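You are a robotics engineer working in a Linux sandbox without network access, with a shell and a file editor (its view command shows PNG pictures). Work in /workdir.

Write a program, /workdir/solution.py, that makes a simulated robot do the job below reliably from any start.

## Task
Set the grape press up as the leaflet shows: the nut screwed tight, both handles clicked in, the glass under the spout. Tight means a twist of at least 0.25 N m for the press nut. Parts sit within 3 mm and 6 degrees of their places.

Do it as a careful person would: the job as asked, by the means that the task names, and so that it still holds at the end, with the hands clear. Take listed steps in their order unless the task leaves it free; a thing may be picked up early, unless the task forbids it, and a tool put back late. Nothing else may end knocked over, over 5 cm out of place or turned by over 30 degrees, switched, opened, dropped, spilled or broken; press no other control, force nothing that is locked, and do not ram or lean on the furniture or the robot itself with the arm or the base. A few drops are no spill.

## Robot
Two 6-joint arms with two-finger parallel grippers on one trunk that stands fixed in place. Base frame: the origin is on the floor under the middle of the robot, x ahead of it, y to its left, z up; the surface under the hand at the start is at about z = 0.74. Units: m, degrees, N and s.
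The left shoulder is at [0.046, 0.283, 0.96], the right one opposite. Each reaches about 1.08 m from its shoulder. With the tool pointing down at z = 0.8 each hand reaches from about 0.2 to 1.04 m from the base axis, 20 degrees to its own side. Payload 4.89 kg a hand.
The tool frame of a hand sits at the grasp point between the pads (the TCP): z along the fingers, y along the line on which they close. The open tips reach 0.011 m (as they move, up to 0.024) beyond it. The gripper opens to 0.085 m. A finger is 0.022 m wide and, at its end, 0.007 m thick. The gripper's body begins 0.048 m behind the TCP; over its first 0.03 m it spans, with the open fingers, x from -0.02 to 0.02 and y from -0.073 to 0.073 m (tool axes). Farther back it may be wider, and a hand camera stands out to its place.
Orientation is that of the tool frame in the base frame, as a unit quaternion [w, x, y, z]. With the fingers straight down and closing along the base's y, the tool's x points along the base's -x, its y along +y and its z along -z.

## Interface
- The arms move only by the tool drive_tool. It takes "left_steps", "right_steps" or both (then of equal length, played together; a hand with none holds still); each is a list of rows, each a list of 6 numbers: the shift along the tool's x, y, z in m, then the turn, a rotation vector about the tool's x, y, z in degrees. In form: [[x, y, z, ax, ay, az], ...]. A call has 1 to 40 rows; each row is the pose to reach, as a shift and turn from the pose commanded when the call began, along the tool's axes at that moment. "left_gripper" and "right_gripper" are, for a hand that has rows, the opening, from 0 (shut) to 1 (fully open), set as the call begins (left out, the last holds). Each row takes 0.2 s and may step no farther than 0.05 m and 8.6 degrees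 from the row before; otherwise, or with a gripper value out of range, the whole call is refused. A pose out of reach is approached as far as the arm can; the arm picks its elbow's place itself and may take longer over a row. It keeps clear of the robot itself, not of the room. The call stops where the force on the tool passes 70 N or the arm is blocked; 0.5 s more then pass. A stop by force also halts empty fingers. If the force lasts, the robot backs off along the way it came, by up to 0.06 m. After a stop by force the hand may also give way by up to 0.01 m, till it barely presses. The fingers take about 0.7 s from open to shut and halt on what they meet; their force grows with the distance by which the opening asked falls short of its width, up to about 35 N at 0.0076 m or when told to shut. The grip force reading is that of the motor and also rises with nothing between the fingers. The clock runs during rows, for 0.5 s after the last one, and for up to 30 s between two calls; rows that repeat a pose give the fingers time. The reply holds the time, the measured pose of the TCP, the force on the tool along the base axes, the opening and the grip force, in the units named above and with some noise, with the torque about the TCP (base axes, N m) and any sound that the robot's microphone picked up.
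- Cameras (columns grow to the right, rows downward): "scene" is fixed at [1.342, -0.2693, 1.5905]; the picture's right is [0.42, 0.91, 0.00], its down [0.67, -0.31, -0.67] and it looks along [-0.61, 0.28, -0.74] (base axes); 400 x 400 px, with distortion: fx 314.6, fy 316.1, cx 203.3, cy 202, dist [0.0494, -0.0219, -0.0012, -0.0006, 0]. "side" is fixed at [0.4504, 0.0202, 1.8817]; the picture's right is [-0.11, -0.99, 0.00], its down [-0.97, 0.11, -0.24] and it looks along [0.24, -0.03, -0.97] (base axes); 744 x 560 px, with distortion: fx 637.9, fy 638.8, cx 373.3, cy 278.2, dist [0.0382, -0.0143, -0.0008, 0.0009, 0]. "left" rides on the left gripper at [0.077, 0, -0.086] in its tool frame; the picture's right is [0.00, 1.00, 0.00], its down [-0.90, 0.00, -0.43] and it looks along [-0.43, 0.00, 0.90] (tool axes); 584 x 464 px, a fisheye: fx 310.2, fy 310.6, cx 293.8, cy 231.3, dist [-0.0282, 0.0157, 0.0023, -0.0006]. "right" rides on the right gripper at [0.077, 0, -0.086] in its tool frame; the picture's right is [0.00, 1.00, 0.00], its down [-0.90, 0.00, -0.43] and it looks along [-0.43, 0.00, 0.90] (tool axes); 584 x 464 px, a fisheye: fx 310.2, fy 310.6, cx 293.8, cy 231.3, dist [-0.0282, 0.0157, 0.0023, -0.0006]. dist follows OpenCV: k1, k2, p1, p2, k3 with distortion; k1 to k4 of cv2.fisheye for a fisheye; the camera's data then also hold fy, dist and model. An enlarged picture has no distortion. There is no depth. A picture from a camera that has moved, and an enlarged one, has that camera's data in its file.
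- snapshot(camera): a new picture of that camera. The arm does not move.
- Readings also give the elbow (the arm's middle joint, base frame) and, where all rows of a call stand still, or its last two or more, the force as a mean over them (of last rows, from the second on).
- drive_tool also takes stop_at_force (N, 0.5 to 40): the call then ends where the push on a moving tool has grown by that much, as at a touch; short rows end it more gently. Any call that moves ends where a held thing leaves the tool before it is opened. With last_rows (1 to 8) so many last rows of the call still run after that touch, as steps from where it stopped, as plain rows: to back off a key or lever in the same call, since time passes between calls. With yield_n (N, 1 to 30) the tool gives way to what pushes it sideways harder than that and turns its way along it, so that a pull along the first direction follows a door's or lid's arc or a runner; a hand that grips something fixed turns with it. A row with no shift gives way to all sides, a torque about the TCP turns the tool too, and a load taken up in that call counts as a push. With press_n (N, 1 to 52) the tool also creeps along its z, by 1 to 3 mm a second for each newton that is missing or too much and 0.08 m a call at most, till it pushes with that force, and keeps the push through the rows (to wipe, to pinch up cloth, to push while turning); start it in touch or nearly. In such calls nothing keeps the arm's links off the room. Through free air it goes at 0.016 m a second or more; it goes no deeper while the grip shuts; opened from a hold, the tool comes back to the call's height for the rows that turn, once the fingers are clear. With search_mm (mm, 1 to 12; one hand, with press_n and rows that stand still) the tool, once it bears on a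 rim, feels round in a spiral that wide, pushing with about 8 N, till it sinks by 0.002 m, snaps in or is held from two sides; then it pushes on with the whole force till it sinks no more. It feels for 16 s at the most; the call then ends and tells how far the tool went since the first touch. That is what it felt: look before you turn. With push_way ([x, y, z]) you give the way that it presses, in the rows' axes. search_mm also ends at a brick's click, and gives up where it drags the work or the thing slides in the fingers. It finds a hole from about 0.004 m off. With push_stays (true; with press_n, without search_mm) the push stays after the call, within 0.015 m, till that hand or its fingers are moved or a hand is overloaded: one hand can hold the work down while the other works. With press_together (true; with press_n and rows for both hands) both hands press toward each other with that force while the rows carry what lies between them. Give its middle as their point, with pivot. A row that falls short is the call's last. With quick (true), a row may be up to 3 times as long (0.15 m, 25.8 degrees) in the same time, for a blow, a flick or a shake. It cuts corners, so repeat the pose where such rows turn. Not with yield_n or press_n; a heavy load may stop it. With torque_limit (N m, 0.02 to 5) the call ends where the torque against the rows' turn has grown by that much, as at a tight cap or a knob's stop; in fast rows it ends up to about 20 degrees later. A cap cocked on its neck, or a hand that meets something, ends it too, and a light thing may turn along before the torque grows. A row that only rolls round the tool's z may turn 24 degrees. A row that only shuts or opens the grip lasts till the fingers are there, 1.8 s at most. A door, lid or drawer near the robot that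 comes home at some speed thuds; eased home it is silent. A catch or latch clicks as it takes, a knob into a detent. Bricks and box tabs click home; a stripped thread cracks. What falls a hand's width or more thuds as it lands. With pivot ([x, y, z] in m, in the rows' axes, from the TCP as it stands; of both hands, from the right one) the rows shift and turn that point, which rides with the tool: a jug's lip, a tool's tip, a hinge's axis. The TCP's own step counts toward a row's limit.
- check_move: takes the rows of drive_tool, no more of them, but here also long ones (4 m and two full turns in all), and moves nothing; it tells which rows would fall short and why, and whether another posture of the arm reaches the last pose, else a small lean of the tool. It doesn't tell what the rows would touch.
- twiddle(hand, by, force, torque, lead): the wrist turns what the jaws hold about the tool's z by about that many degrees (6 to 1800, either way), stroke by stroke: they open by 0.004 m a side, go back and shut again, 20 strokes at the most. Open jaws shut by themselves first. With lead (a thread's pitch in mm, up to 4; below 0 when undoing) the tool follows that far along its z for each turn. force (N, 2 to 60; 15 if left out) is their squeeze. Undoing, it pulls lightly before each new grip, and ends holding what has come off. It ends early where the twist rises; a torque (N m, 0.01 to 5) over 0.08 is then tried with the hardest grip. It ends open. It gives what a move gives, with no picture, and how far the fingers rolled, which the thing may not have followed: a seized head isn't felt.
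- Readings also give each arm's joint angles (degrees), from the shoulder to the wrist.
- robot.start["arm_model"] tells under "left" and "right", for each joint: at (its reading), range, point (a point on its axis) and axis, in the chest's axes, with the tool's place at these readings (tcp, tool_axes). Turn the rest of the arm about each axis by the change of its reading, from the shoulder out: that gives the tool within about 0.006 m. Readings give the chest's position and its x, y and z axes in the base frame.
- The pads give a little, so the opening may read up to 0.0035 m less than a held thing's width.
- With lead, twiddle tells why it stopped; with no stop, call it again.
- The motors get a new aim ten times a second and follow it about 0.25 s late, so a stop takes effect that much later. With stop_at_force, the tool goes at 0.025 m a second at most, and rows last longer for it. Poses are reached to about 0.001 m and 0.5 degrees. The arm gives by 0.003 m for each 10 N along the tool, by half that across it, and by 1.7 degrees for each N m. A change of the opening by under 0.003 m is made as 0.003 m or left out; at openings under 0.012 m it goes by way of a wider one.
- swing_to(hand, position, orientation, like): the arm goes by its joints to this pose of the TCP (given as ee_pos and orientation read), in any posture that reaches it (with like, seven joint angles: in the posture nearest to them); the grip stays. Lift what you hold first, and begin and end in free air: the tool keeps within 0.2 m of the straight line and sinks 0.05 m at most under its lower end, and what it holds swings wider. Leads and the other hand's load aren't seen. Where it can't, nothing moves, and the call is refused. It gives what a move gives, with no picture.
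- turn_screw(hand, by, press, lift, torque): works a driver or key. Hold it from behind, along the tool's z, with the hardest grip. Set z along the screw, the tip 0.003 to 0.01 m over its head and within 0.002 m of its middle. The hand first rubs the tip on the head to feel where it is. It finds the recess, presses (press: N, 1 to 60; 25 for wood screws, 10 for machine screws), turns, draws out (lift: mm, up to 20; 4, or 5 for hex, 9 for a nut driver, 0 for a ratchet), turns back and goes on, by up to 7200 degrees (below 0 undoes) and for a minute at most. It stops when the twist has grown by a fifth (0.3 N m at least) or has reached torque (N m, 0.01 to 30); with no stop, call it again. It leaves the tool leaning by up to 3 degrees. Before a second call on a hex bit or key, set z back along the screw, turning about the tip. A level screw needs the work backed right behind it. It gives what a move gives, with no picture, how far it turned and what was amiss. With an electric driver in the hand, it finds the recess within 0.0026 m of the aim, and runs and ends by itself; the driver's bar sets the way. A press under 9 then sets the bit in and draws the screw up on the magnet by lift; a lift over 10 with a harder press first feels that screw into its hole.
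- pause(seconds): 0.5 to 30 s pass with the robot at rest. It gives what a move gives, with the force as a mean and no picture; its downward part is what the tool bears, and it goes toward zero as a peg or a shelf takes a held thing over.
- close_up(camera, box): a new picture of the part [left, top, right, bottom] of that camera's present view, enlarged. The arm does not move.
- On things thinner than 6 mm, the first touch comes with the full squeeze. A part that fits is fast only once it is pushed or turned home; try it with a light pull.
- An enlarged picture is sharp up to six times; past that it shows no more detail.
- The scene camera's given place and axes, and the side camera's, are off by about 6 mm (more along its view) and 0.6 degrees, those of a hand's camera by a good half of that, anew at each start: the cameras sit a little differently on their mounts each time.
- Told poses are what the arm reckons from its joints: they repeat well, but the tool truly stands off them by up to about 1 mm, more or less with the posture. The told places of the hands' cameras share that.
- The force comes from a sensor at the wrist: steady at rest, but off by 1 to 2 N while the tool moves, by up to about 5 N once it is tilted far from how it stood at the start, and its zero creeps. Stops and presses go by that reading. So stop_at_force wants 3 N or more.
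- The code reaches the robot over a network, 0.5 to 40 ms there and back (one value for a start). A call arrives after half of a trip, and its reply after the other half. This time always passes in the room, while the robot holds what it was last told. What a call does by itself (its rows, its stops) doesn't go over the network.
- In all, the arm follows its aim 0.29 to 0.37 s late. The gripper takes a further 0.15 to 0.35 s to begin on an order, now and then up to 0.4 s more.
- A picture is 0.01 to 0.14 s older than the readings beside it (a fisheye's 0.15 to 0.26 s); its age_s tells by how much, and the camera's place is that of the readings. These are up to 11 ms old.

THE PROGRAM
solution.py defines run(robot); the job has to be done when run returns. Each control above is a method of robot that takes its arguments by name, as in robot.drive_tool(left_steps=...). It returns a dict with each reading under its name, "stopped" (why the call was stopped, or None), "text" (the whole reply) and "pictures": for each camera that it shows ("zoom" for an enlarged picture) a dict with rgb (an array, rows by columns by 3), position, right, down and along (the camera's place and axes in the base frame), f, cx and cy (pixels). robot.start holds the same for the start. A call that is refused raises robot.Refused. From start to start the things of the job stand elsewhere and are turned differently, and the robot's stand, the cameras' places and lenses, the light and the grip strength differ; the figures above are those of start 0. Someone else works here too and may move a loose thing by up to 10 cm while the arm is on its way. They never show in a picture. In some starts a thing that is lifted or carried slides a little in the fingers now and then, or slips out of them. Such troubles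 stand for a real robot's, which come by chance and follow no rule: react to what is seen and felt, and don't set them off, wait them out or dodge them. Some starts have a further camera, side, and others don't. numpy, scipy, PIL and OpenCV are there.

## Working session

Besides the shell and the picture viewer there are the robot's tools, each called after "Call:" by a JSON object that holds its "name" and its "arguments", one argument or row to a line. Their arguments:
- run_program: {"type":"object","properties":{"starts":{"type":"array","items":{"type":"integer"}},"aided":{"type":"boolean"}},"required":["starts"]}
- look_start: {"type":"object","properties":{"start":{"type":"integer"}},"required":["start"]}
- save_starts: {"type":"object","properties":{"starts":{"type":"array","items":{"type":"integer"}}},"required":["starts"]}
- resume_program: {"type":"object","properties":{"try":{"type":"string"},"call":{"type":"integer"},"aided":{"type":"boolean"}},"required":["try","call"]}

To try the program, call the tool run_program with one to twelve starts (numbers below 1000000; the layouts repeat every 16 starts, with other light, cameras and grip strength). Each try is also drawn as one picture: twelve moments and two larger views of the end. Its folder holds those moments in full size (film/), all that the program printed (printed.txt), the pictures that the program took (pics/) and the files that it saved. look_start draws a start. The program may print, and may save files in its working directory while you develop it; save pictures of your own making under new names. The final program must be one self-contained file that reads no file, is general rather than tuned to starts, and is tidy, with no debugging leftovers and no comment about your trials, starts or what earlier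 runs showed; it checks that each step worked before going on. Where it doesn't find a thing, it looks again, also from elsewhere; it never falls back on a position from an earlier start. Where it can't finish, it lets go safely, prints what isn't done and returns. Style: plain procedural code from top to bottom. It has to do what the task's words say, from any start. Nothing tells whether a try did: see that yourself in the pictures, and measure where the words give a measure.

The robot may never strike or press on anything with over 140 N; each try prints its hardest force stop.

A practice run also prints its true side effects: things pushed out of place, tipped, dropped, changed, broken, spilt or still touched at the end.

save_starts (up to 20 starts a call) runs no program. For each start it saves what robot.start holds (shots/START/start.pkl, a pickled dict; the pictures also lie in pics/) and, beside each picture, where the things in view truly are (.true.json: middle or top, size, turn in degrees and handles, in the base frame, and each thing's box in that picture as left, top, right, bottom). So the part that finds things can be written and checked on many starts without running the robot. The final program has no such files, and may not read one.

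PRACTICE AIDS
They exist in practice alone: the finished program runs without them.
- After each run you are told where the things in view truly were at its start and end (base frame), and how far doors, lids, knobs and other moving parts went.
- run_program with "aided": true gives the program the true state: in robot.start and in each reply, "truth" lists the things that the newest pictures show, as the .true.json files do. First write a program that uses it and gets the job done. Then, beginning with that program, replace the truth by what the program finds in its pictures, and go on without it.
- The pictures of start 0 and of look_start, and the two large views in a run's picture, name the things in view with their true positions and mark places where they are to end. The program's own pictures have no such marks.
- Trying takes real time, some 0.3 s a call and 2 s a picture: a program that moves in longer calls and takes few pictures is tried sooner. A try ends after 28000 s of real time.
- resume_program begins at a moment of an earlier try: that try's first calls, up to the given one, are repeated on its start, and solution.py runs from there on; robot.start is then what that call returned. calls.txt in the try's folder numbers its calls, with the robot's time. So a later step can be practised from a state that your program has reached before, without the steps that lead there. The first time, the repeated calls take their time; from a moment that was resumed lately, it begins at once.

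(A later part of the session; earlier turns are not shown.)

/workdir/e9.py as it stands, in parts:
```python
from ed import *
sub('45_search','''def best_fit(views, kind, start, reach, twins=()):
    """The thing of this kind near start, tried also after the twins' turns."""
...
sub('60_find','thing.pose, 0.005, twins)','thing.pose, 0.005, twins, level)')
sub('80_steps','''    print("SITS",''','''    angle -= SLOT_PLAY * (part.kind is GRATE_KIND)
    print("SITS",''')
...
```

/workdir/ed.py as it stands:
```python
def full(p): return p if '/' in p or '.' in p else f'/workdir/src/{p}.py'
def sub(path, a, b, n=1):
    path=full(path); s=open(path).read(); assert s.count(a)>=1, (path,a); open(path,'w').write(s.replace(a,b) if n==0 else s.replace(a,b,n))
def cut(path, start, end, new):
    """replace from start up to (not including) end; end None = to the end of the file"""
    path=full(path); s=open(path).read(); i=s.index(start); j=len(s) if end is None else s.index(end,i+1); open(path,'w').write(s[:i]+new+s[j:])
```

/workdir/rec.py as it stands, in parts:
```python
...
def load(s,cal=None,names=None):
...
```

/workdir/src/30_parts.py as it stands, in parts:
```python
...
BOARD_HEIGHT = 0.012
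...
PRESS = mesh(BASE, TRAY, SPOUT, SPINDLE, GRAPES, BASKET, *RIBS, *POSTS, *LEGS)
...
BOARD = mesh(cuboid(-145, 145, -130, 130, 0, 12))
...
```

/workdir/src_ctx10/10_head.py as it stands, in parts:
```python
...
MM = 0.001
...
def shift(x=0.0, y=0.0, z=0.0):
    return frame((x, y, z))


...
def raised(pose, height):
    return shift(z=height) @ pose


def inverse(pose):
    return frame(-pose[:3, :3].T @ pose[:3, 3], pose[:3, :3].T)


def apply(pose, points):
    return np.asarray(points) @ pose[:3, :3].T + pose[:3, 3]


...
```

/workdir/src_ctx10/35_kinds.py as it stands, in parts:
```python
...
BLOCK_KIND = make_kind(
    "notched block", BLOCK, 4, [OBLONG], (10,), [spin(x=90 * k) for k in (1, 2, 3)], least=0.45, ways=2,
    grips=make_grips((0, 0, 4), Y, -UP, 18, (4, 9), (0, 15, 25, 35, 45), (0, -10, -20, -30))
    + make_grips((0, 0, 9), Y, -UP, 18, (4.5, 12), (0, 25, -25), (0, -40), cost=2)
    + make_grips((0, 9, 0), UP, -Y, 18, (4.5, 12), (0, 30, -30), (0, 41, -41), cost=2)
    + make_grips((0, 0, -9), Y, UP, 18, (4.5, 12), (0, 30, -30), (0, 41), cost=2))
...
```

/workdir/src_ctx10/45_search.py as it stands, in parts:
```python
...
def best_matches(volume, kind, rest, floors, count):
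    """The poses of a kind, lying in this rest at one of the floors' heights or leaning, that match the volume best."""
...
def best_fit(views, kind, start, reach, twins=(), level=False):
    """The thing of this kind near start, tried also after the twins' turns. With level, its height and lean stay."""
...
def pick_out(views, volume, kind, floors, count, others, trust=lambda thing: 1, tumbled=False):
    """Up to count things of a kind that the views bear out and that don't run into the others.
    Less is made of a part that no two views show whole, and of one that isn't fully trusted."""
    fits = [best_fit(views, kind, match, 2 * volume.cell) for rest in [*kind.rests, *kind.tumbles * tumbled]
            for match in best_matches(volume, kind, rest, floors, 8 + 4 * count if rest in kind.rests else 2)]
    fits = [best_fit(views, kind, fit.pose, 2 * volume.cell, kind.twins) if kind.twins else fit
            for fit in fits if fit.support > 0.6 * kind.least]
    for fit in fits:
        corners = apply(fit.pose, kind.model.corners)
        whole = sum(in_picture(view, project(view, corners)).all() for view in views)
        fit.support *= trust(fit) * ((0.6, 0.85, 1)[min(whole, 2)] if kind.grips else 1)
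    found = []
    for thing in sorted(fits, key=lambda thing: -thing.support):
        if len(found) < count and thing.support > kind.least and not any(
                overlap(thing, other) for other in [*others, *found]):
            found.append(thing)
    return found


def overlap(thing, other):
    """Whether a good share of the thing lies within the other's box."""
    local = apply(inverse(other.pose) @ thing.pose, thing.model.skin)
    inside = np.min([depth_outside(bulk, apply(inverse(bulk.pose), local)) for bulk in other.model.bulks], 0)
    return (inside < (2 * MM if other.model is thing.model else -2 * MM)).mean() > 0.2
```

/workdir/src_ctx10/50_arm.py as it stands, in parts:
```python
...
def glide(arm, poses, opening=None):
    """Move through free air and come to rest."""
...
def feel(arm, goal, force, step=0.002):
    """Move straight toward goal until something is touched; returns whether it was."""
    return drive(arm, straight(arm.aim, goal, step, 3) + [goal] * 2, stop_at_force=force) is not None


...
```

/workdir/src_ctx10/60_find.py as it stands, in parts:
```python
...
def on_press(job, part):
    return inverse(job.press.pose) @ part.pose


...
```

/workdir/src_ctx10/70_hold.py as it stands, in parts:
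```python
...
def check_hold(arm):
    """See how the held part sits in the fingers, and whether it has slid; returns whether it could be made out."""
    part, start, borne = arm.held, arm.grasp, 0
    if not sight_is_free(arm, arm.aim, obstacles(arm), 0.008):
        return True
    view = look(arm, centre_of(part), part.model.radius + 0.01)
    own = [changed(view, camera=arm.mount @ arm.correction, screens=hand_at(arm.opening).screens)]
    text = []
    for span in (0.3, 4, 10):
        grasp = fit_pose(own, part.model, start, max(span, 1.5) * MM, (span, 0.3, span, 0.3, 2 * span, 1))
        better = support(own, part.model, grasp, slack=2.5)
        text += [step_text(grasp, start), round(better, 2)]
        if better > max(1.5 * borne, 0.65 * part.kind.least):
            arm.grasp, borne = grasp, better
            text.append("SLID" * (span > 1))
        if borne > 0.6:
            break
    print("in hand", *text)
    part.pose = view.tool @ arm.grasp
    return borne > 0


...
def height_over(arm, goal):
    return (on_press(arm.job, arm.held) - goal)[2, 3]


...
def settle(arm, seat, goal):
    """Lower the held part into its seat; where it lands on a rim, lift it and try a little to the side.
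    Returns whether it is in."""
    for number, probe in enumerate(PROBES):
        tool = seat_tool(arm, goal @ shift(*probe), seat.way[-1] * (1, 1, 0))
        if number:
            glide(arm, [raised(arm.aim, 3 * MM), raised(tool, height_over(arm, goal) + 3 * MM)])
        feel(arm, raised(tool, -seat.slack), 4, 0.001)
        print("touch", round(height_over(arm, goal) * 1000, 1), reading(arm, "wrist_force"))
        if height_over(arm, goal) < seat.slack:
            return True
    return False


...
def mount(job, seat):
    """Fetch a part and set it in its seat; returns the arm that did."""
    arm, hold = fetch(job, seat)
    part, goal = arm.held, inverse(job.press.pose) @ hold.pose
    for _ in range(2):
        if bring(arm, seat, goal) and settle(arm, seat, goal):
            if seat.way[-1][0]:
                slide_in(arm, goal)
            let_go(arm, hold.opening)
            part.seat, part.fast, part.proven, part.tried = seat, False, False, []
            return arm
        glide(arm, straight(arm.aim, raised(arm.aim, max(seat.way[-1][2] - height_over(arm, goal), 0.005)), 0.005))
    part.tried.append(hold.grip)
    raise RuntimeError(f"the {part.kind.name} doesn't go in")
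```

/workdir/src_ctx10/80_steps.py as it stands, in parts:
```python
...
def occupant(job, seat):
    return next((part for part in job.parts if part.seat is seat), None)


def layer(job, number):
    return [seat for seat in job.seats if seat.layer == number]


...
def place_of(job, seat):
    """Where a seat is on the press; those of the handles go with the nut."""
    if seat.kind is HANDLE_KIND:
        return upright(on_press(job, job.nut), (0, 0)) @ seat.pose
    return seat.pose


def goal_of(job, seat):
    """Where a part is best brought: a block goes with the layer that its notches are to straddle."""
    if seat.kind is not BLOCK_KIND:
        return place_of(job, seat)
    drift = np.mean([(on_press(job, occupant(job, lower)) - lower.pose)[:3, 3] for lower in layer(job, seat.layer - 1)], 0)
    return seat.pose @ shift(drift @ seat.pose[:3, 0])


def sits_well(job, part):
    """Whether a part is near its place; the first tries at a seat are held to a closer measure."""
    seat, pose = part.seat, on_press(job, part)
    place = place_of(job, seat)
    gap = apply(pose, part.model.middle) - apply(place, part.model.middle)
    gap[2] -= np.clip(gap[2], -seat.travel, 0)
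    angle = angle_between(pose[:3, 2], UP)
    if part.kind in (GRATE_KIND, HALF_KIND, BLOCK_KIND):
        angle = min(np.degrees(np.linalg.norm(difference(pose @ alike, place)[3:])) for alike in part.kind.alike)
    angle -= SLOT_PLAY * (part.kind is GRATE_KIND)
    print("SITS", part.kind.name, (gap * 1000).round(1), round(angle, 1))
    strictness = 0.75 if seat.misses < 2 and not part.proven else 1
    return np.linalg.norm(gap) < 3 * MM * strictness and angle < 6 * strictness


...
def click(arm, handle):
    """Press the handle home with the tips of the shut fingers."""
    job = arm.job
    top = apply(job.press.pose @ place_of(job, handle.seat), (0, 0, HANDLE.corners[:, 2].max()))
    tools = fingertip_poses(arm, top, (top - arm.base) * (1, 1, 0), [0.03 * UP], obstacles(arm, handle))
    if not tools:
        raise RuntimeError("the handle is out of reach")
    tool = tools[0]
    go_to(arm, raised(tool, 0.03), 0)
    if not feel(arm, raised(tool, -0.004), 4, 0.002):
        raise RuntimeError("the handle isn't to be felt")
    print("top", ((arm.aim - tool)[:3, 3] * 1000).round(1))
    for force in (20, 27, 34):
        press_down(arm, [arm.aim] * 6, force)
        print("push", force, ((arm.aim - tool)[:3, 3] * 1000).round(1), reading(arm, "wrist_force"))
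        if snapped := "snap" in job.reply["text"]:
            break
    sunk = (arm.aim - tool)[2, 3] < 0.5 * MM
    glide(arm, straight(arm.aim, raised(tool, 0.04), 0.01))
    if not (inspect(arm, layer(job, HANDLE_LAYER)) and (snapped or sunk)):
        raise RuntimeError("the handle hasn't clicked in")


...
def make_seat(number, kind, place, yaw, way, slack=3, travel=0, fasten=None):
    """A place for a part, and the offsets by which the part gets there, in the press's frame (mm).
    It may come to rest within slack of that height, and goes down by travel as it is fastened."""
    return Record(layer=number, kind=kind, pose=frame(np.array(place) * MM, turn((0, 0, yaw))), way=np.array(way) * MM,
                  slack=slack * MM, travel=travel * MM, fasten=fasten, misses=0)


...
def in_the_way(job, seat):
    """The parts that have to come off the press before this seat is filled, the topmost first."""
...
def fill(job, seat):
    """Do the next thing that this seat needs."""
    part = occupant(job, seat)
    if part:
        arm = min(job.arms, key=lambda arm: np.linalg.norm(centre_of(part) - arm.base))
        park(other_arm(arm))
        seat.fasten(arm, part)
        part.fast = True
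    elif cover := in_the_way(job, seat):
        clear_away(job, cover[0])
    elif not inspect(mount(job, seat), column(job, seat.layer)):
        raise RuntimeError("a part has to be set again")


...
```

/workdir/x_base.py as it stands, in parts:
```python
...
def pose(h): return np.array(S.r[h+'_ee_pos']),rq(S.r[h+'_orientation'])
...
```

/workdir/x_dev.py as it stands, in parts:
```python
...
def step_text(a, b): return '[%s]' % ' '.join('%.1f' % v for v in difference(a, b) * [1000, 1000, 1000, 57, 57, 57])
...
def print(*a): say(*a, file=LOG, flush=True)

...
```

```bash
cd /workdir && cat > d25.py <<'E'
import pickle,numpy as np
np.set_printoptions(suppress=True,linewidth=200,precision=2)
D=pickle.load(open('inhand0.pkl','rb'))+pickle.load(open('inhand1.pkl','rb'));print(len(D))
for col in (0,1):
  print('slack',col)
  for lo,hi in ((1.03,1.06),(1.06,1.1),(1.1,1.15),(1.15,1.25),(1.25,1.5),(1.5,99)):
    better=worse=same=0
    for r,i,k,a in D:
        j=1+a[1:4,col].argmax();q=a[j,col]/max(a[0,col],1e-3)
        if lo<=q<hi and a[j,0]>0.3:
            e=lambda v: np.hypot(np.hypot(v[2],v[4]-0.3),v[5]/2.5)
            d=e(a[j])-e(a[0])
            better+=d<-0.7;worse+=d>0.7;same+=abs(d)<=0.7
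            if d>0.7 and lo>=1.1: print('   ',r,i,k,j,a[0].round(2),a[j].round(2))
    print(lo,hi,'better',better,'worse',worse,'same',same)
for r,i,k,a in D:
    if (r[-3:],i) in (('109',99),('131',127),('131',129),('117',77),('117',57),('100',41),('103',39)): print(r,i,k);print(a)
E
python d25.py
```

```text
1387
slack 0
1.03 1.06 better 5 worse 50 same 70
1.06 1.1 better 6 worse 40 same 39
    026_start100 190 glass 2 [ 0.56  0.4   1.65  0.74 -0.16  0.56 -0.02  0.35  0.12] [ 0.62  0.48  3.45  0.5  -1.75 -0.37 -2.46  1.93 -1.28]
    026_start104 46 half round board 3 [ 0.81  0.7   0.11 -0.62  0.41  0.9   0.04 -0.01  0.08] [ 0.89  0.78  0.39 -0.54 -0.85  0.29 -0.15  1.42 -0.47]
    026_start104 173 glass 1 [ 0.63  0.47  0.04  0.26  0.78 -0.64 -0.04  0.05 -0.52] [ 0.71  0.55  1.24  0.37 -0.8  -0.55 -1.16  1.65 -0.34]
    026_start104 179 glass 3 [ 0.62  0.48  0.22  0.27  0.76  0.49 -0.05  0.12 -0.16] [ 0.7   0.53  1.54  0.39 -0.94  0.6  -1.29  1.84  0.  ]
    027_start118 184 glass 1 [ 0.54  0.43  0.41  0.47 -0.38 -0.49 -0.46 -0.25  0.5 ] [ 0.62  0.47  1.96  0.38 -1.57 -0.85 -2.56  0.93 -0.7 ]
    027_start120 36 grate 3 [ 0.65  0.62 -0.07 -0.42  0.72 -2.11  0.03  0.01 -0.15] [ 0.72  0.62  2.31 -0.55 -2.07 -2.84 -2.6   2.79 -0.88]
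    027_start122 72 half round board 1 [ 0.66  0.52  0.04 -0.1   0.67 -0.29 -0.18 -0.01  0.21] [ 0.74  0.63  1.28 -0.16 -0.79  0.33 -1.74  1.48 -0.4 ]
    027_start122 115 notched block 2 [ 0.72  0.66 -0.01 -0.05  2.    0.59  0.    0.1   0.05] [ 0.82  0.77  2.05  0.13 -1.   -1.27 -2.06  3.1  -2.13]
    028_start128 66 notched block 3 [ 0.79  0.62  0.46 -1.04  0.11 -0.11 -0.22  0.12  0.14] [ 0.87  0.76  1.27 -1.04 -0.27 -0.4  -1.02  0.51  0.43]
    028_start130 36 grate 1 [ 0.71  0.62  0.15 -0.41  0.99 -0.15 -0.35 -0.3  -0.06] [ 0.79  0.73 -0.06 -0.42  1.66 -3.05 -1.11 -0.99 -2.98]
    026_start103 146 handle 1 [ 0.77  0.65  0.04 -0.09 -0.01 -0.13 -0.29  0.44 -0.05] [ 0.85  0.75  0.54 -0.06 -0.67  0.13 -0.78  1.1  -0.18]
    026_start105 46 half round board 3 [ 0.65  0.6  -0.28  0.76 -0.7  -0.12  0.19  0.2  -0.14] [ 0.75  0.66  0.45  0.42  2.45 -3.62 -1.58 -2.75 -3.79]
    026_start105 69 notched block 3 [ 0.85  0.75  0.28 -0.31  0.17  0.86  0.06 -0.06  0.04] [ 0.96  0.93  0.56 -0.14 -1.58 -1.25 -0.22  1.68 -2.23]
    026_start105 165 glass 3 [ 0.51  0.37  0.27  0.22 -0.25 -0.3  -0.06 -0.   -0.04] [ 0.57  0.46  1.82  0.22 -2.03 -0.87 -1.9   1.78 -0.69]
    026_start107 146 notched block 1 [0.77 0.69 0.02 0.08 0.56 1.23 0.17 0.56 0.66] [ 0.87  0.83  1.43  0.1  -1.72  1.48 -1.23  2.84  0.41]
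    026_start107 212 glass 3 [ 0.58  0.43 -0.49 -0.09  0.12 -0.53 -0.08  0.2  -0.76] [ 0.64  0.47  0.59 -0.16 -1.38 -0.69 -1.23  1.68 -0.91]
    026_start107 218 glass 1 [ 0.5   0.38 -0.02 -0.42  0.17  1.48  0.23  0.36  0.58] [ 0.57  0.44  0.88 -0.37 -1.18  1.72 -0.79  1.67  0.31]
    027_start115 63 grate 2 [ 0.7   0.64  0.68 -0.17  0.03 -0.33 -0.01  0.02 -0.19] [ 0.78  0.69  1.29 -0.16 -0.63 -3.3  -1.6   0.65 -3.15]
    027_start115 65 grate 3 [ 0.73  0.67  0.61 -0.7   0.68 -1.34 -0.56 -0.26 -0.99] [ 0.82  0.74  1.06 -0.7  -0.29 -3.28 -1.65  0.68 -2.92]
    027_start115 209 glass 3 [ 0.57  0.43 -0.61 -0.28 -0.25 -0.28  0.    0.17  0.11] [ 0.64  0.49  0.67 -0.21 -1.38 -0.65 -1.68  1.29 -0.79]
    027_start119 56 half round board 2 [ 0.63  0.54  0.63  0.3  -0.5  -0.22  0.03  0.09  0.08] [ 0.7   0.59  0.91  0.43 -1.71 -1.16 -0.71  1.32 -1.24]
    027_start119 106 notched block 2 [ 0.79  0.74 -0.11  0.18  0.23 -0.16 -0.05 -0.08  0.  ] [ 0.87  0.8   0.72  0.21 -1.44 -1.06 -0.88  1.59 -1.18]
    027_start124 35 grate 3 [ 0.7   0.63  0.45 -0.13 -0.13 -1.95  0.32  0.12 -0.1 ] [ 0.78  0.67  3.68  0.22 -4.21 -2.14 -3.02  4.21 -0.41]
    027_start124 52 half round board 3 [ 0.7   0.58 -0.08 -0.07  0.82  0.68  0.04 -0.02  0.27] [ 0.79  0.71 -0.32 -0.34 -1.9   0.19 -0.09  2.76 -0.36]
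    028_start125 77 notched block 3 [ 0.79  0.7  -0.37  0.21  0.11  1.83 -0.08 -0.02 -0.02] [ 0.88  0.78  0.87  0.34 -1.84  0.22 -1.32  1.94 -1.66]
    028_start129 170 glass 1 [ 0.54  0.42 -0.33 -0.14 -0.2  -0.27  0.06  0.16  0.18] [ 0.61  0.48  1.06 -0.13 -1.39 -0.81 -1.82  1.35 -0.9 ]
    028_start133 170 glass 3 [ 0.61  0.46 -0.89 -0.42  0.31 -0.33 -0.07  0.29 -0.3 ] [ 0.68  0.52  0.61 -0.74 -2.09 -0.8  -1.83  2.68 -0.88]
1.1 1.15 better 8 worse 27 same 32
    026_start108 42 grate 3 [ 0.59  0.51 -0.99 -1.16  0.66 -0.76 -0.1   0.15 -0.8 ] [ 0.71  0.6   1.83 -0.89 -3.11 -2.1  -3.36  3.91 -2.13]
    026_start108 52 half round board 1 [ 0.63  0.48  0.63 -1.37  0.02 -1.13  0.07 -0.07  0.48] [ 0.75  0.63  1.25 -1.15 -2.5  -1.86 -0.65  2.47 -0.38]
    026_start110 36 grate 3 [ 0.6   0.5   0.67  1.02  1.6  -1.41 -0.13 -0.2  -0.25] [ 0.7   0.64  2.01  0.83 -1.19 -1.03 -0.71  2.58  2.04]
    027_start112 115 notched block 2 [ 0.69  0.64  0.18 -0.77 -0.4  -0.5   0.11  0.34  0.14] [ 0.84  0.77 -0.32 -0.67 -0.94 -1.95  0.61  0.87 -1.96]
    027_start120 202 glass 3 [ 0.5   0.37  0.18 -0.24  0.42 -0.14  0.16  0.03 -0.07] [ 0.57  0.47  1.38 -0.3  -1.07 -0.33 -1.24  1.58 -0.51]
    026_start105 36 grate 3 [ 0.66  0.59  0.56 -0.26 -0.14 -0.29 -0.02 -0.06 -0.  ] [ 0.77  0.7   1.16 -0.32 -0.89 -3.31 -1.77  0.65 -3.43]
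    026_start105 77 notched block 3 [ 0.78  0.68 -0.25 -0.62 -0.14  0.85  0.21 -0.22 -0.07] [ 0.91  0.88 -0.53 -0.41 -1.46 -1.69  0.49  1.1  -2.6 ]
    026_start109 36 grate 3 [ 0.67  0.44 -0.18  0.04  0.9  -1.98 -0.89 -0.15 -1.64] [ 0.79  0.7   1.43  0.02 -0.95 -2.86 -2.8   1.69 -2.52]
    027_start115 62 grate 1 [ 0.67  0.62  0.25 -0.17  0.25 -0.35 -0.54 -0.33  0.03] [ 0.83  0.76  0.94 -0.1  -0.62 -2.9  -2.27  0.52 -3.09]
    027_start117 67 notched block 3 [ 0.71  0.67  0.29  0.21  1.56  0.93 -0.02  0.01 -0.02] [ 0.87  0.74  2.13  0.07 -1.52 -0.55 -1.86  3.08 -1.5 ]
    027_start121 36 grate 1 [ 0.63  0.54  0.29 -0.11 -0.41 -0.36  0.59  0.38  0.17] [ 0.77  0.7   1.16 -0.15 -1.86 -3.03 -1.39  1.8  -3.15]
    027_start121 125 thrust plate 3 [ 0.54  0.42 -0.44  0.13 -0.13 -0.48 -0.05  0.44 -0.28] [ 0.65  0.59 -0.03  0.06 -1.33 -0.07 -0.38  1.65  0.13]
    028_start125 98 notched block 1 [ 0.7   0.57  0.01  0.74  0.28 -0.23  0.26  0.23 -0.05] [ 0.84  0.8   0.64  0.81 -1.51 -0.93 -0.37  2.02 -0.75]
1.15 1.25 better 8 worse 13 same 24
    026_start100 40 grate 3 [ 0.58  0.56 -1.24 -0.52  1.44 -1.07  0.03 -0.02 -0.47] [ 0.74  0.63  1.75 -0.19 -1.84 -2.37 -3.42  3.25 -1.83]
    027_start112 36 grate 3 [ 0.52  0.39  0.47 -0.27 -0.1  -0.16 -0.6  -0.51  0.18] [ 0.69  0.62  4.76 -0.14 -6.14 -1.87 -4.33  5.52  1.88]
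    028_start130 39 grate 1 [ 0.54  0.42  0.6  -0.51  0.57  0.08 -0.    0.   -0.46] [ 0.76  0.68  0.87 -0.5   0.78 -2.48 -1.13 -0.23 -3.03]
    026_start107 144 notched block 3 [ 0.7   0.6   0.1   0.13  1.12  1.88  0.22  0.31 -0.05] [ 0.88  0.81  1.33  0.24 -1.69  1.41 -1.02  3.12  0.44]
    027_start124 50 half round board 2 [ 0.68  0.54  0.02 -0.85  0.33  0.85  0.25 -0.05  0.47] [ 0.85  0.75  0.03 -1.1  -1.51 -0.11  0.37  1.95  1.49]
    028_start156 35 grate 1 [ 0.62  0.54  0.06  0.26  0.09 -0.8  -0.12 -0.05 -0.47] [ 0.77  0.68  0.59  0.32 -0.17 -3.17 -1.47  0.18 -2.91]
1.25 1.5 better 23 worse 6 same 10
1.5 99 better 6 worse 0 same 3
slack 1
1.03 1.06 better 4 worse 46 same 127
1.06 1.1 better 9 worse 52 same 70
    026_start100 40 grate 3 [ 0.58  0.56 -1.24 -0.52  1.44 -1.07  0.03 -0.02 -0.47] [ 0.74  0.63  1.75 -0.19 -1.84 -2.37 -3.42  3.25 -1.83]
    026_start104 46 half round board 3 [ 0.81  0.7   0.11 -0.62  0.41  0.9   0.04 -0.01  0.08] [ 0.89  0.78  0.39 -0.54 -0.85  0.29 -0.15  1.42 -0.47]
    026_start104 174 glass 3 [ 0.62  0.46 -0.51  0.23  0.59  0.94 -0.03  0.04  0.02] [ 0.68  0.52  1.07  0.41 -1.21  0.65 -1.73  1.81 -0.23]
    026_start104 179 glass 3 [ 0.62  0.48  0.22  0.27  0.76  0.49 -0.05  0.12 -0.16] [ 0.7   0.53  1.54  0.39 -0.94  0.6  -1.29  1.84  0.  ]
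    026_start104 180 glass 3 [ 0.61  0.46  0.21  0.38  0.13  0.82 -0.13  0.08 -0.1 ] [ 0.67  0.51  1.02  0.53 -1.07  0.56 -1.07  1.25 -0.38]
    026_start106 62 grate 3 [ 0.64  0.55  0.38 -0.17  0.5  -0.52  0.05 -0.25  0.71] [ 0.7   0.63  2.57  0.08 -2.97 -1.96 -2.96  3.21 -1.76]
    026_start108 62 half round board 1 [ 0.73  0.58  0.4   0.39  0.69  0.31 -0.15  0.01 -0.55] [ 0.78  0.66  1.25  0.28 -0.39 -0.34 -1.31  1.14 -1.22]
    026_start110 67 notched block 1 [ 0.85  0.71 -0.03 -0.12 -0.41  0.47  0.12  0.24 -0.39] [ 0.88  0.81  0.92 -0.05 -1.56 -0.16 -0.83  1.39 -1.02]
    027_start114 230 notched block 2 [ 0.81  0.66  0.89 -0.14  0.56 -0.44 -0.14 -0.07  0.43] [ 0.76  0.73  2.62 -0.21 -3.96 -1.9  -1.87  4.45  1.89]
    027_start116 107 grate 1 [ 0.73  0.63 -0.3   0.   -0.26 -2.24  0.35  0.09 -0.09] [ 0.79  0.7   2.07  0.4  -4.34  3.1  -0.74  2.76  5.6 ]
    027_start118 97 notched block 1 [ 0.79  0.7  -0.1   0.49  0.63  0.47  0.37  0.33 -0.62] [ 0.87  0.78  1.44  0.53 -1.16 -0.12 -1.16  2.12 -1.25]
    027_start118 184 glass 3 [ 0.54  0.43  0.41  0.47 -0.38 -0.49 -0.46 -0.25  0.5 ] [ 0.62  0.48  1.98  0.38 -1.58 -0.86 -2.58  0.95 -0.7 ]
    027_start120 95 notched block 1 [ 0.82  0.67  0.61 -0.36  0.6  -0.29 -0.02  0.19 -0.27] [ 0.84  0.74  1.9  -0.27 -0.97 -0.64 -1.31  1.76 -1.16]
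    028_start126 36 grate 3 [ 0.7   0.58  0.03 -0.26 -0.6  -0.31  0.5   0.07  0.29] [ 0.73  0.65  1.86  0.03 -3.28 -1.15 -0.96  2.75  1.42]
    028_start128 153 glass 3 [ 0.61  0.44 -0.22 -0.69 -0.4  -0.16  0.04  0.02  0.02] [ 0.63  0.5   0.84 -0.63 -1.85 -0.3  -1.13  1.47 -0.24]
    028_start130 46 half round board 1 [ 0.75  0.6   0.12  0.47  0.08 -0.34  0.11  0.22  0.39] [ 0.79  0.68  0.65  0.07 -0.69 -0.37  0.18  1.09  0.43]
    028_start132 153 glass 3 [ 0.63  0.47  0.2   0.74  0.02  0.6  -0.04  0.34  0.18] [ 0.65  0.52  1.47  0.38 -1.44  0.33 -1.57  1.8  -0.42]
    028_start140 46 half round board 3 [ 0.8   0.69  0.15 -0.2   0.24 -0.32 -0.26  0.26  0.28] [ 0.84  0.78  0.35 -0.09 -0.71  0.08 -0.48  1.28  0.64]
    026_start105 46 half round board 2 [ 0.65  0.6  -0.28  0.76 -0.7  -0.12  0.19  0.2  -0.14] [ 0.74  0.67  0.74  0.86 -1.44 -0.81 -0.68  1.07  0.49]
    026_start105 67 notched block 3 [ 0.84  0.74  0.44 -0.18 -0.69  0.86  0.34 -0.15 -0.12] [ 0.87  0.83  0.68  0.05 -2.36 -1.23  0.11  1.52 -2.34]
    026_start107 213 glass 1 [ 0.51  0.38 -0.31 -0.41  0.41  0.65  0.06  0.02  0.04] [ 0.56  0.44  0.62 -0.42 -0.9   0.58 -1.06  1.27 -0.4 ]
    026_start109 172 glass 3 [ 0.55  0.39  0.25  0.03 -0.92  0.52 -0.19  0.11 -0.1 ] [ 0.59  0.45  1.31 -0.16 -1.93 -0.12 -1.55  1.12 -0.79]
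    026_start111 76 notched block 3 [ 0.83  0.75 -0.15 -0.8   0.23  0.91  0.01 -0.02 -0.  ] [ 0.88  0.83  0.07 -0.55 -1.29 -0.82 -0.21  1.5  -1.72]
    026_start111 103 notched block 3 [ 0.93  0.85  0.01  0.3   0.17 -0.19 -0.02  0.46  0.17] [ 0.98  0.95  0.11  0.3  -0.73  0.49 -0.12  1.36 -0.53]
    027_start113 149 handle 3 [ 0.72  0.55  0.33  0.55  0.65  0.24 -0.54 -0.25 -0.05] [ 0.73  0.61  1.35  0.55 -0.59  3.28 -1.54  0.95 -3.07]
    027_start115 65 grate 3 [ 0.73  0.67  0.61 -0.7   0.68 -1.34 -0.56 -0.26 -0.99] [ 0.82  0.74  1.06 -0.7  -0.29 -3.28 -1.65  0.68 -2.92]
    027_start115 210 glass 3 [ 0.57  0.42 -0.41 -0.19  0.17 -0.35  0.11 -0.13  0.07] [ 0.59  0.48  1.48 -0.13 -1.49 -1.4  -2.37  1.53 -1.22]
    027_start117 67 notched block 2 [ 0.71  0.67  0.29  0.21  1.56  0.93 -0.02  0.01 -0.02] [ 0.87  0.74  2.16  0.06 -1.56 -0.56 -1.89  3.13 -1.52]
    027_start117 158 glass 1 [ 0.55  0.41  0.15 -0.39  0.56 -0.59 -0.03  0.01  0.  ] [ 0.57  0.46  1.16 -0.66 -0.48 -1.07 -1.3   1.04 -0.56]
    027_start119 104 notched block 3 [ 0.88  0.74  0.14  0.27 -0.43 -0.46  0.23  0.25 -0.5 ] [ 0.92  0.83  1.15  0.31 -1.88 -1.02 -0.78  1.7  -1.06]
    027_start121 61 half round board 3 [ 0.85  0.71  0.5  -0.58 -0.13  1.63  0.06  0.37 -0.28] [ 0.9   0.8   0.63 -0.56 -1.48  1.43 -0.05  1.81  0.18]
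    027_start121 176 glass 3 [ 0.58  0.44 -0.6  -0.5  -1.68 -0.59 -0.12  0.36  0.1 ] [ 0.62  0.49  0.7  -0.8  -2.91 -1.25 -1.84  1.58 -0.81]
    028_start125 77 notched block 3 [ 0.79  0.7  -0.37  0.21  0.11  1.83 -0.08 -0.02 -0.02] [ 0.88  0.78  0.87  0.34 -1.84  0.22 -1.32  1.94 -1.66]
    028_start127 37 grate 2 [ 0.67  0.5  -0.04 -0.61  0.65  1.14 -0.35  0.05 -0.78] [ 0.65  0.56  0.92 -0.51 -0.63  1.1  -1.33  1.34 -0.81]
    028_start127 76 notched block 1 [ 0.84  0.71 -0.26 -0.06 -0.15 -0.21 -0.2  -0.15 -0.03] [ 0.88  0.8   1.01 -0.09 -1.47 -0.61 -1.47  1.17 -0.79]
    028_start127 159 glass 3 [ 0.6   0.45  1.14 -0.6  -0.74  0.42  0.11  0.2   0.25] [ 0.61  0.5   2.34 -0.27 -1.83  0.45 -1.48  1.29 -0.6 ]
    028_start129 170 glass 3 [ 0.54  0.42 -0.33 -0.14 -0.2  -0.27  0.06  0.16  0.18] [ 0.61  0.48  1.09 -0.15 -1.41 -0.84 -1.86  1.37 -0.92]
    028_start129 171 glass 3 [ 0.5   0.36 -0.02 -0.19  0.47 -0.1  -0.09 -0.17 -0.11] [ 0.52  0.41  1.91 -0.17 -1.34 -1.29 -2.6   1.64 -1.39]
    028_start131 62 grate 1 [ 0.8   0.63  0.03 -0.7   0.61 -2.8  -0.46  0.14 -1.47] [ 0.79  0.71  1.2  -0.75 -0.78 -3.15 -1.76  1.52 -1.85]
    028_start131 65 grate 1 [ 0.77  0.6   0.42 -0.6   0.34  2.14 -0.29  0.09 -0.32] [ 0.76  0.68  1.23 -0.6  -0.84  2.41 -0.98  1.27  0.02]
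    028_start131 73 half round board 3 [ 0.69  0.56  0.13  0.23  0.64  1.62  0.08  0.1  -0.26] [ 0.77  0.63  0.23  0.2  -1.76  0.4   0.18  2.39  1.23]
    028_start133 56 half round board 3 [ 0.75  0.63 -1.33 -0.48  0.63  1.09 -0.02  0.2  -0.17] [ 0.79  0.7   0.47 -0.32 -2.75 -0.05 -2.17  3.81 -1.29]
    028_start133 77 notched block 1 [ 0.83  0.71 -1.22 -0.06  0.26  0.37  0.19  0.14  0.71] [ 0.85  0.79  0.09 -0.03 -1.86  0.07 -1.12  2.26 -0.84]
    028_start133 86 notched block 3 [ 0.89  0.78 -0.97 -0.51 -0.89 -0.28  0.02  0.33  0.  ] [ 0.91  0.88  0.36 -0.42 -2.46 -0.56 -1.3   1.9  -0.83]
    028_start133 170 glass 3 [ 0.61  0.46 -0.89 -0.42  0.31 -0.33 -0.07  0.29 -0.3 ] [ 0.68  0.52  0.61 -0.74 -2.09 -0.8  -1.83  2.68 -0.88]
1.1 1.15 better 8 worse 45 same 38
    026_start100 190 glass 3 [ 0.56  0.4   1.65  0.74 -0.16  0.56 -0.02  0.35  0.12] [ 0.62  0.49  3.54  0.5  -1.83 -0.42 -2.57  2.01 -1.33]
    026_start104 173 glass 3 [ 0.63  0.47  0.04  0.26  0.78 -0.64 -0.04  0.05 -0.52] [ 0.71  0.55  1.3   0.36 -0.82 -0.6  -1.25  1.67 -0.41]
    026_start106 131 notched block 3 [ 0.7   0.6  -0.07  0.46  0.79 -0.3  -0.07 -0.03 -0.29] [ 0.75  0.7   1.22  0.42 -0.52 -0.9  -1.37  1.28 -1.06]
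    026_start106 195 glass 3 [0.55 0.4  0.39 0.06 0.25 0.82 0.02 0.04 0.03] [ 0.58  0.47  1.75  0.06 -1.38  0.56 -1.59  1.66 -0.51]
    026_start110 66 notched block 1 [ 0.86  0.7   0.16  0.21  0.33 -0.83  0.01  0.01 -0.12] [ 0.89  0.82  1.64  0.04 -1.75 -1.07 -1.47  2.1  -1.7 ]
    026_start110 157 glass 3 [ 0.53  0.38  0.79 -0.87 -0.51  0.62  0.06  0.05  0.1 ] [ 0.57  0.45  2.18 -0.72 -1.59 -0.4  -1.83  1.13 -1.01]
    027_start112 37 grate 2 [ 0.7   0.58 -0.17  0.43  0.66 -0.52 -0.24 -0.16 -0.65] [ 0.75  0.67 -0.02  0.4   0.82 -3.3  -1.31 -0.35 -3.42]
    027_start112 115 notched block 1 [ 0.69  0.64  0.18 -0.77 -0.4  -0.5   0.11  0.34  0.14] [ 0.83  0.78 -0.29 -0.68 -0.99 -2.03  0.58  0.92 -2.04]
    027_start122 72 half round board 3 [ 0.66  0.52  0.04 -0.1   0.67 -0.29 -0.18 -0.01  0.21] [ 0.74  0.63  1.31 -0.16 -0.83  0.36 -1.78  1.53 -0.43]
    028_start123 46 half round board 1 [ 0.73  0.55  0.63  0.47  0.13 -1.49 -0.48 -0.    0.03] [ 0.78  0.68  1.37  0.49 -1.   -1.19 -1.62  1.23 -0.71]
    028_start126 39 grate 1 [ 0.69  0.57  0.15  0.42  0.07 -0.53 -0.43 -0.34 -1.01] [ 0.74  0.67 -0.06  0.43  0.11 -2.85 -0.98 -0.4  -3.32]
    028_start128 66 notched block 2 [ 0.79  0.62  0.46 -1.04  0.11 -0.11 -0.22  0.12  0.14] [ 0.87  0.76  1.27 -1.04 -0.29 -0.4  -1.03  0.52  0.43]
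    028_start130 36 grate 1 [ 0.71  0.62  0.15 -0.41  0.99 -0.15 -0.35 -0.3  -0.06] [ 0.79  0.73 -0.06 -0.42  1.66 -3.05 -1.11 -0.99 -2.98]
    028_start140 39 grate 3 [ 0.69  0.57  0.44  0.42  1.07  1.04 -0.18  0.14 -0.57] [ 0.74  0.67  3.2   0.36 -3.14  1.57 -2.65  4.35  0.29]
    028_start140 99 notched block 1 [ 0.82  0.73  0.39 -0.46  0.56  0.47  0.13  0.35 -0.69] [ 0.88  0.85  1.39 -0.5  -0.68 -0.26 -0.87  1.58 -1.42]
    028_start140 153 glass 2 [0.61 0.43 1.76 0.32 0.   0.7  0.02 0.23 0.17] [ 0.62  0.51  2.22  0.39 -1.13  0.48 -0.31  1.34  0.47]
    026_start101 164 glass 3 [ 0.56  0.41  0.36  0.53 -0.79 -0.42 -0.1   0.16  0.02] [ 0.61  0.48  1.75  0.36 -2.07 -1.31 -1.93  1.44 -0.94]
    026_start103 146 handle 1 [ 0.77  0.65  0.04 -0.09 -0.01 -0.13 -0.29  0.44 -0.05] [ 0.85  0.75  0.54 -0.06 -0.67  0.13 -0.78  1.1  -0.18]
    026_start105 36 grate 3 [ 0.66  0.59  0.56 -0.26 -0.14 -0.29 -0.02 -0.06 -0.  ] [ 0.77  0.7   1.16 -0.32 -0.89 -3.31 -1.77  0.65 -3.43]
    026_start105 69 notched block 3 [ 0.85  0.75  0.28 -0.31  0.17  0.86  0.06 -0.06  0.04] [ 0.96  0.93  0.56 -0.14 -1.58 -1.25 -0.22  1.68 -2.23]
    026_start105 79 notched block 1 [ 0.82  0.67  0.06 -0.71 -0.18  0.81 -0.12  0.06  0.12] [ 0.87  0.8  -0.48 -0.66 -1.29 -1.56  0.42  1.17 -2.61]
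    026_start105 165 glass 3 [ 0.51  0.37  0.27  0.22 -0.25 -0.3  -0.06 -0.   -0.04] [ 0.57  0.46  1.82  0.22 -2.03 -0.87 -1.9   1.78 -0.69]
    026_start107 93 notched block 2 [ 0.76  0.58 -0.11  0.01 -0.05  0.67 -0.01  0.05 -0.05] [ 0.74  0.68 -0.07  0.02 -2.54 -1.03 -0.05  2.54  2.06]
    026_start107 146 notched block 1 [0.77 0.69 0.02 0.08 0.56 1.23 0.17 0.56 0.66] [ 0.87  0.83  1.43  0.1  -1.72  1.48 -1.23  2.84  0.41]
    026_start107 218 glass 3 [ 0.5   0.38 -0.02 -0.42  0.17  1.48  0.23  0.36  0.58] [ 0.57  0.44  0.88 -0.36 -1.18  1.74 -0.8   1.67  0.29]
    026_start109 98 notched block 3 [ 0.86  0.73  0.78  0.35 -0.07 -0.59  0.05 -0.05  0.54] [ 0.92  0.87  0.94  0.49 -1.37 -0.95 -0.11  1.25 -0.94]
    027_start115 62 grate 1 [ 0.67  0.62  0.25 -0.17  0.25 -0.35 -0.54 -0.33  0.03] [ 0.83  0.76  0.94 -0.1  -0.62 -2.9  -2.27  0.52 -3.09]
    027_start115 209 glass 2 [ 0.57  0.43 -0.61 -0.28 -0.25 -0.28  0.    0.17  0.11] [ 0.63  0.49  0.57 -0.22 -1.32 -0.56 -1.55  1.24 -0.7 ]
    027_start124 52 half round board 3 [ 0.7   0.58 -0.08 -0.07  0.82  0.68  0.04 -0.02  0.27] [ 0.79  0.71 -0.32 -0.34 -1.9   0.19 -0.09  2.76 -0.36]
    028_start127 157 glass 1 [ 0.59  0.43  0.75 -0.44 -0.13  0.78  0.08  0.2   0.17] [ 0.62  0.5   1.94 -0.13 -1.44  0.45 -1.42  1.5  -0.49]
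    028_start133 69 notched block 2 [ 0.87  0.78  0.56  0.09  1.16  0.86 -0.06  0.08 -0.09] [ 0.95  0.92  1.77  0.14 -0.78 -0.76 -1.26  2.02 -1.71]
1.15 1.25 better 9 worse 31 same 38
    026_start108 52 half round board 2 [ 0.63  0.48  0.63 -1.37  0.02 -1.13  0.07 -0.07  0.48] [ 0.75  0.63  1.23 -1.14 -2.43 -1.74 -0.6   2.43 -0.27]
    026_start110 36 grate 1 [ 0.6   0.5   0.67  1.02  1.6  -1.41 -0.13 -0.2  -0.25] [ 0.7   0.64  1.93  0.83 -1.05 -0.99 -0.64  2.45  2.01]
    027_start120 202 glass 3 [ 0.5   0.37  0.18 -0.24  0.42 -0.14  0.16  0.03 -0.07] [ 0.57  0.47  1.38 -0.3  -1.07 -0.33 -1.24  1.58 -0.51]
    026_start105 77 notched block 3 [ 0.78  0.68 -0.25 -0.62 -0.14  0.85  0.21 -0.22 -0.07] [ 0.91  0.88 -0.53 -0.41 -1.46 -1.69  0.49  1.1  -2.6 ]
    026_start107 144 notched block 3 [ 0.7   0.6   0.1   0.13  1.12  1.88  0.22  0.31 -0.05] [ 0.88  0.81  1.33  0.24 -1.69  1.41 -1.02  3.12  0.44]
    027_start121 36 grate 2 [ 0.63  0.54  0.29 -0.11 -0.41 -0.36  0.59  0.38  0.17] [ 0.76  0.72  0.45 -0.1  -1.73 -1.31 -0.1   1.69 -1.43]
    027_start121 125 thrust plate 3 [ 0.54  0.42 -0.44  0.13 -0.13 -0.48 -0.05  0.44 -0.28] [ 0.65  0.59 -0.03  0.06 -1.33 -0.07 -0.38  1.65  0.13]
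    027_start124 50 half round board 2 [ 0.68  0.54  0.02 -0.85  0.33  0.85  0.25 -0.05  0.47] [ 0.85  0.75  0.03 -1.1  -1.51 -0.11  0.37  1.95  1.49]
    028_start125 98 notched block 1 [ 0.7   0.57  0.01  0.74  0.28 -0.23  0.26  0.23 -0.05] [ 0.84  0.8   0.64  0.81 -1.51 -0.93 -0.37  2.02 -0.75]
    028_start156 35 grate 1 [ 0.62  0.54  0.06  0.26  0.09 -0.8  -0.12 -0.05 -0.47] [ 0.77  0.68  0.59  0.32 -0.17 -3.17 -1.47  0.18 -2.91]
1.25 1.5 better 16 worse 10 same 19
    027_start112 36 grate 3 [ 0.52  0.39  0.47 -0.27 -0.1  -0.16 -0.6  -0.51  0.18] [ 0.69  0.62  4.76 -0.14 -6.14 -1.87 -4.33  5.52  1.88]
    026_start109 36 grate 3 [ 0.67  0.44 -0.18  0.04  0.9  -1.98 -0.89 -0.15 -1.64] [ 0.79  0.7   1.43  0.02 -0.95 -2.86 -2.8   1.69 -2.52]
1.5 99 better 19 worse 2 same 5
026_start100 41 grate
[[ 0.71  0.62 -0.25  0.15  3.57  0.1   0.09  0.15 -0.9 ]
 [ 0.71  0.58  0.63  0.17  1.85 -1.5  -1.32  1.86 -2.49]
 [ 0.71  0.58  0.63  0.17  1.85 -1.51 -1.32  1.85 -2.5 ]
 [ 0.7   0.58  0.85  0.12  1.51 -1.4  -1.5   2.2  -2.39]
 [ 0.69  0.58  0.79  0.12  1.6  -1.44 -1.46  2.11 -2.43]]
026_start103 39 grate
[[ 0.76  0.58 -0.23  0.41  2.6   2.32  0.84  0.6  -0.71]
 [ 0.75  0.63  0.37  0.4   1.5   2.61  0.37  1.71 -0.31]
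 [ 0.77  0.64  0.38  0.4   1.41  2.67  0.42  1.79 -0.13]
 [ 0.75  0.62  0.56  0.37  1.24  2.68  0.18  1.97 -0.33]
 [ 0.75  0.62  0.4   0.4   1.48  2.59  0.32  1.73 -0.37]]
026_start109 99 notched block
[[ 0.7   0.57 -0.34 -0.2   5.39  7.46 -0.06  0.09  0.4 ]
 [ 0.87  0.78  0.17  0.2  -0.13  0.53 -0.58  5.61 -7.5 ]
 [ 0.87  0.77  0.17  0.19  0.02  0.79 -0.57  5.46 -7.24]
 [ 0.87  0.78  0.17  0.2  -0.28  0.23 -0.58  5.76 -7.8 ]
 [ 0.87  0.78  0.16  0.19 -0.3   0.17 -0.56  5.77 -7.86]]
027_start117 57 half round board
[[ 0.7   0.58  0.8  -0.45  2.69  1.43  0.14 -0.01  0.3 ]
 [ 0.73  0.58  0.49 -0.37  0.94 -0.4   0.99  1.57  2.37]
 [ 0.73  0.58  0.48 -0.35  0.94 -0.42  1.02  1.57  2.39]
 [ 0.68  0.54  0.93 -0.37  4.07 -0.68 -0.74 -1.2  -2.58]
 [ 0.61  0.49 -0.5  -0.05  8.53 -1.17  0.71 -5.64 -3.08]]
027_start117 77 notched block
[[ 0.71  0.62 -0.12  0.25  2.93  2.35  0.06  0.01  0.7 ]
 [ 0.85  0.77  0.63  0.35  0.06  0.81 -0.7   2.88  2.31]
 [ 0.85  0.77  0.69  0.34 -0.02  0.84 -0.76  2.95  2.28]
 [ 0.74  0.7  -0.46  0.27  2.71  1.54  0.4   0.22  1.57]
 [ 0.85  0.77  0.71  0.34 -0.04  0.85 -0.77  2.97  2.27]]
028_start131 127 notched block
[[ 0.67  0.55  0.94 -1.21  3.28  2.02 -0.08 -0.03 -0.75]
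 [ 0.78  0.68  0.65 -1.15  1.82  2.07  0.21  1.43  0.88]
 [ 0.84  0.73  0.47 -0.96  0.23 -0.96  0.39  3.02  4.01]
 [ 0.68  0.58  1.92 -1.21  2.21  1.38 -1.06  1.04 -1.44]
 [ 0.78  0.68  0.69 -1.15  1.77  2.09  0.17  1.48  0.86]]
028_start131 129 notched block
[[ 0.63  0.51  0.84 -1.06  3.49  3.18 -0.13  0.15 -0.09]
 [ 0.88  0.8   0.56 -0.89  0.23 -0.27  0.15  3.41  4.56]
 [ 0.88  0.81  0.62 -0.89  0.15 -0.24  0.09  3.49  4.54]
 [ 0.6   0.49  7.75 -0.92  2.24 -5.45 -7.04  1.4  -9.01]
 [ 0.57  0.45  5.16 -0.85  4.18 -4.76 -4.45 -0.54 -8.32]]
```

```bash
cd /workdir && cat > d25.py <<'E'
import pickle,numpy as np
D=pickle.load(open('inhand0.pkl','rb'))+pickle.load(open('inhand1.pkl','rb'))
e=lambda v: np.hypot(np.hypot(v[2],v[4]-0.3),v[5]/2.5)
D=[d for d in D if d[3][:,0].max()>0.3]
def report(name,rule):
    E=np.array([e(a[rule(a,k)]) for r,i,k,a in D]);print(name,'rms %.3f'%np.sqrt((E**2).mean()),'>2.5',(E>2.5).sum(),'>3.5',(E>3.5).sum(),'>5',(E>5).sum())
def old(a,k):
    j=0
    for n in (1,4):
        if a[j,0]>0.6: break
        if a[n,0]>1.5*a[j,0]: j=n
    return j
report('old',old)
for th in (1.15,1.2,1.25,1.3):
  for cand in ([1],[1,2,3]):
    def rule(a,k):
        j=cand[a[cand,0].argmax()];j=j if a[j,0]>th*a[0,0] else 0
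        return 4 if a[j,0]<0.6 and a[4,0]>1.4*a[j,0] else j
    report('%s %s'%(th,cand),rule)
# distance-aware
for th in (1.15,1.2,1.25):
    def rule(a,k):
        cand=[1,2,3] if a[1,0]>1.1*a[0,0] else [1]
        j=cand[a[cand,0].argmax()];j=j if a[j,0]>th*a[0,0] and np.hypot(np.hypot(a[j,6],a[j,7]),a[j,8]/2)>2.7 else 0
        return 4 if a[j,0]<0.6 and a[4,0]>1.4*a[j,0] else j
    report('aware %s'%th,rule)
E
python d25.py
```

```text
old rms 1.051 >2.5 35 >3.5 13 >5 2
1.15 [1] rms 0.960 >2.5 14 >3.5 0 >5 0
1.15 [1, 2, 3] rms 0.989 >2.5 17 >3.5 2 >5 1
1.2 [1] rms 0.963 >2.5 16 >3.5 1 >5 0
1.2 [1, 2, 3] rms 0.986 >2.5 17 >3.5 3 >5 1
1.25 [1] rms 0.967 >2.5 19 >3.5 2 >5 0
1.25 [1, 2, 3] rms 0.984 >2.5 18 >3.5 2 >5 1
1.3 [1] rms 0.998 >2.5 24 >3.5 6 >5 1
1.3 [1, 2, 3] rms 1.016 >2.5 23 >3.5 6 >5 2
aware 1.15 rms 0.980 >2.5 16 >3.5 2 >5 1
aware 1.2 rms 0.985 >2.5 17 >3.5 3 >5 1
aware 1.25 rms 0.986 >2.5 18 >3.5 2 >5 1
```

```bash
cd /workdir && python - <<'E'
from ed import *
# in-hand look
sub('70_hold',"""        if better > max(1.5 * borne, 0.65 * part.kind.least):
            arm.grasp, borne = grasp, better
            text.append("SLID" * (span > 1))
        if borne > 0.6:
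            break
""","""        if better > max((1 + span / 24) * borne, 0.65 * part.kind.least):
            arm.grasp, borne = grasp, better
            text.append("SLID" * (span > 1))
""")
sub('70_hold',"""        text += [step_text(grasp, start), round(better, 2)]
""","""        text += [step_text(grasp, start), round(better, 2)] if span < 1 or better > 1.1 * borne else []
""")
sub('70_hold',"glide(arm, [raised(arm.aim, 3 * MM), raised(tool, height_over(arm, goal) + 3 * MM)])","glide(arm, [raised(arm.aim, 6 * MM)] * 2 + [raised(tool, height_over(arm, goal) + 6 * MM)])")
sub('70_hold',"""    part.tried.append(hold.grip)
    raise RuntimeError(f"the {part.kind.name} doesn't go in")""","""    part.tried.append(hold.grip)
    seat.jams += 1
    raise RuntimeError(f"the {part.kind.name} doesn't go in")""")
cut('80_steps','def goal_of','def sits_well','''def drifts(job, seat):
    """For each part that a block's notches are to straddle: how far it lies off, along the block, where they cross."""
    found = {}
    for lower in layer(job, seat.layer - 1):
        part = occupant(job, lower)
        crossing = apply(lower.pose, part.model.middle) + seat.pose[:3, 3] * (1, 1, 0)
        places = [apply(on_press(job, part) @ alike @ inverse(lower.pose), crossing) for alike in part.kind.alike]
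        found[part] = min((place - crossing for place in places), key=np.linalg.norm) @ seat.pose[:3, 0]
    return found


def goal_of(job, seat):
    """Where a part is best brought: a block goes with the layer beneath it."""
    return seat.pose @ shift(np.mean([*drifts(job, seat).values()])) if seat.kind is BLOCK_KIND else place_of(job, seat)


''')
sub('80_steps',"fasten=fasten, misses=0)","fasten=fasten, misses=0, jams=0)")
sub('80_steps',"""    elif cover := in_the_way(job, seat):
""","""    elif seat.jams > 1 and seat.kind is BLOCK_KIND:
        seat.jams, off = 0, drifts(job, seat)
        max(off, key=lambda lower: abs(off[lower])).seat = None
    elif cover := in_the_way(job, seat):
""")
sub('80_steps',"if not feel(arm, raised(tool, -0.004), 4, 0.002):","if not feel(arm, raised(tool, -0.007), 4, 0.002):")
# search
sub('45_search',"""    fits = [best_fit(views, kind, match, 2 * volume.cell) for rest in [*kind.rests, *kind.tumbles * tumbled]
            for match in best_matches(volume, kind, rest, floors, 8 + 4 * count if rest in kind.rests else 2)]
    fits = [best_fit(views, kind, fit.pose, 2 * volume.cell, kind.twins) if kind.twins else fit
""","""    fits = [best_fit(views, kind, match, reach) for match in matches]
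    fits += [best_fit(views, kind, raised(fit.pose, BOARD_HEIGHT), reach) for fit in fits
             if kind.grips and any(overlap(fit, other) for other in others if other.model in (BOARD, PRESS))]
    fits = [best_fit(views, kind, fit.pose, reach, kind.twins) if kind.twins else fit
""")
E
grep -n "pick_out\|best_matches" src/*.py
```

```text
src/45_search.py:99:def best_matches(volume, kind, rest, floors, count):
src/45_search.py:154:def pick_out(views, volume, kind, floors, count, others, trust=lambda thing: 1, tumbled=False):
src/60_find.py:117:        found = pick_out(views, volume, PRESS_KIND, [TABLE_HEIGHT], 1, [])
src/60_find.py:190:        for found in pick_out(views, volume, LEAFLET_KIND, [TABLE_HEIGHT], 6, [job.press]):
src/60_find.py:204:    for board, found in zip(job.boards, pick_out(views, volume, BOARD_KIND, [TABLE_HEIGHT], 2, [job.press], trust)):
src/60_find.py:217:        for thing, found in zip(missing, pick_out(views, volume, kind, floors, len(missing), standing(job), trust, tumbled)):
```

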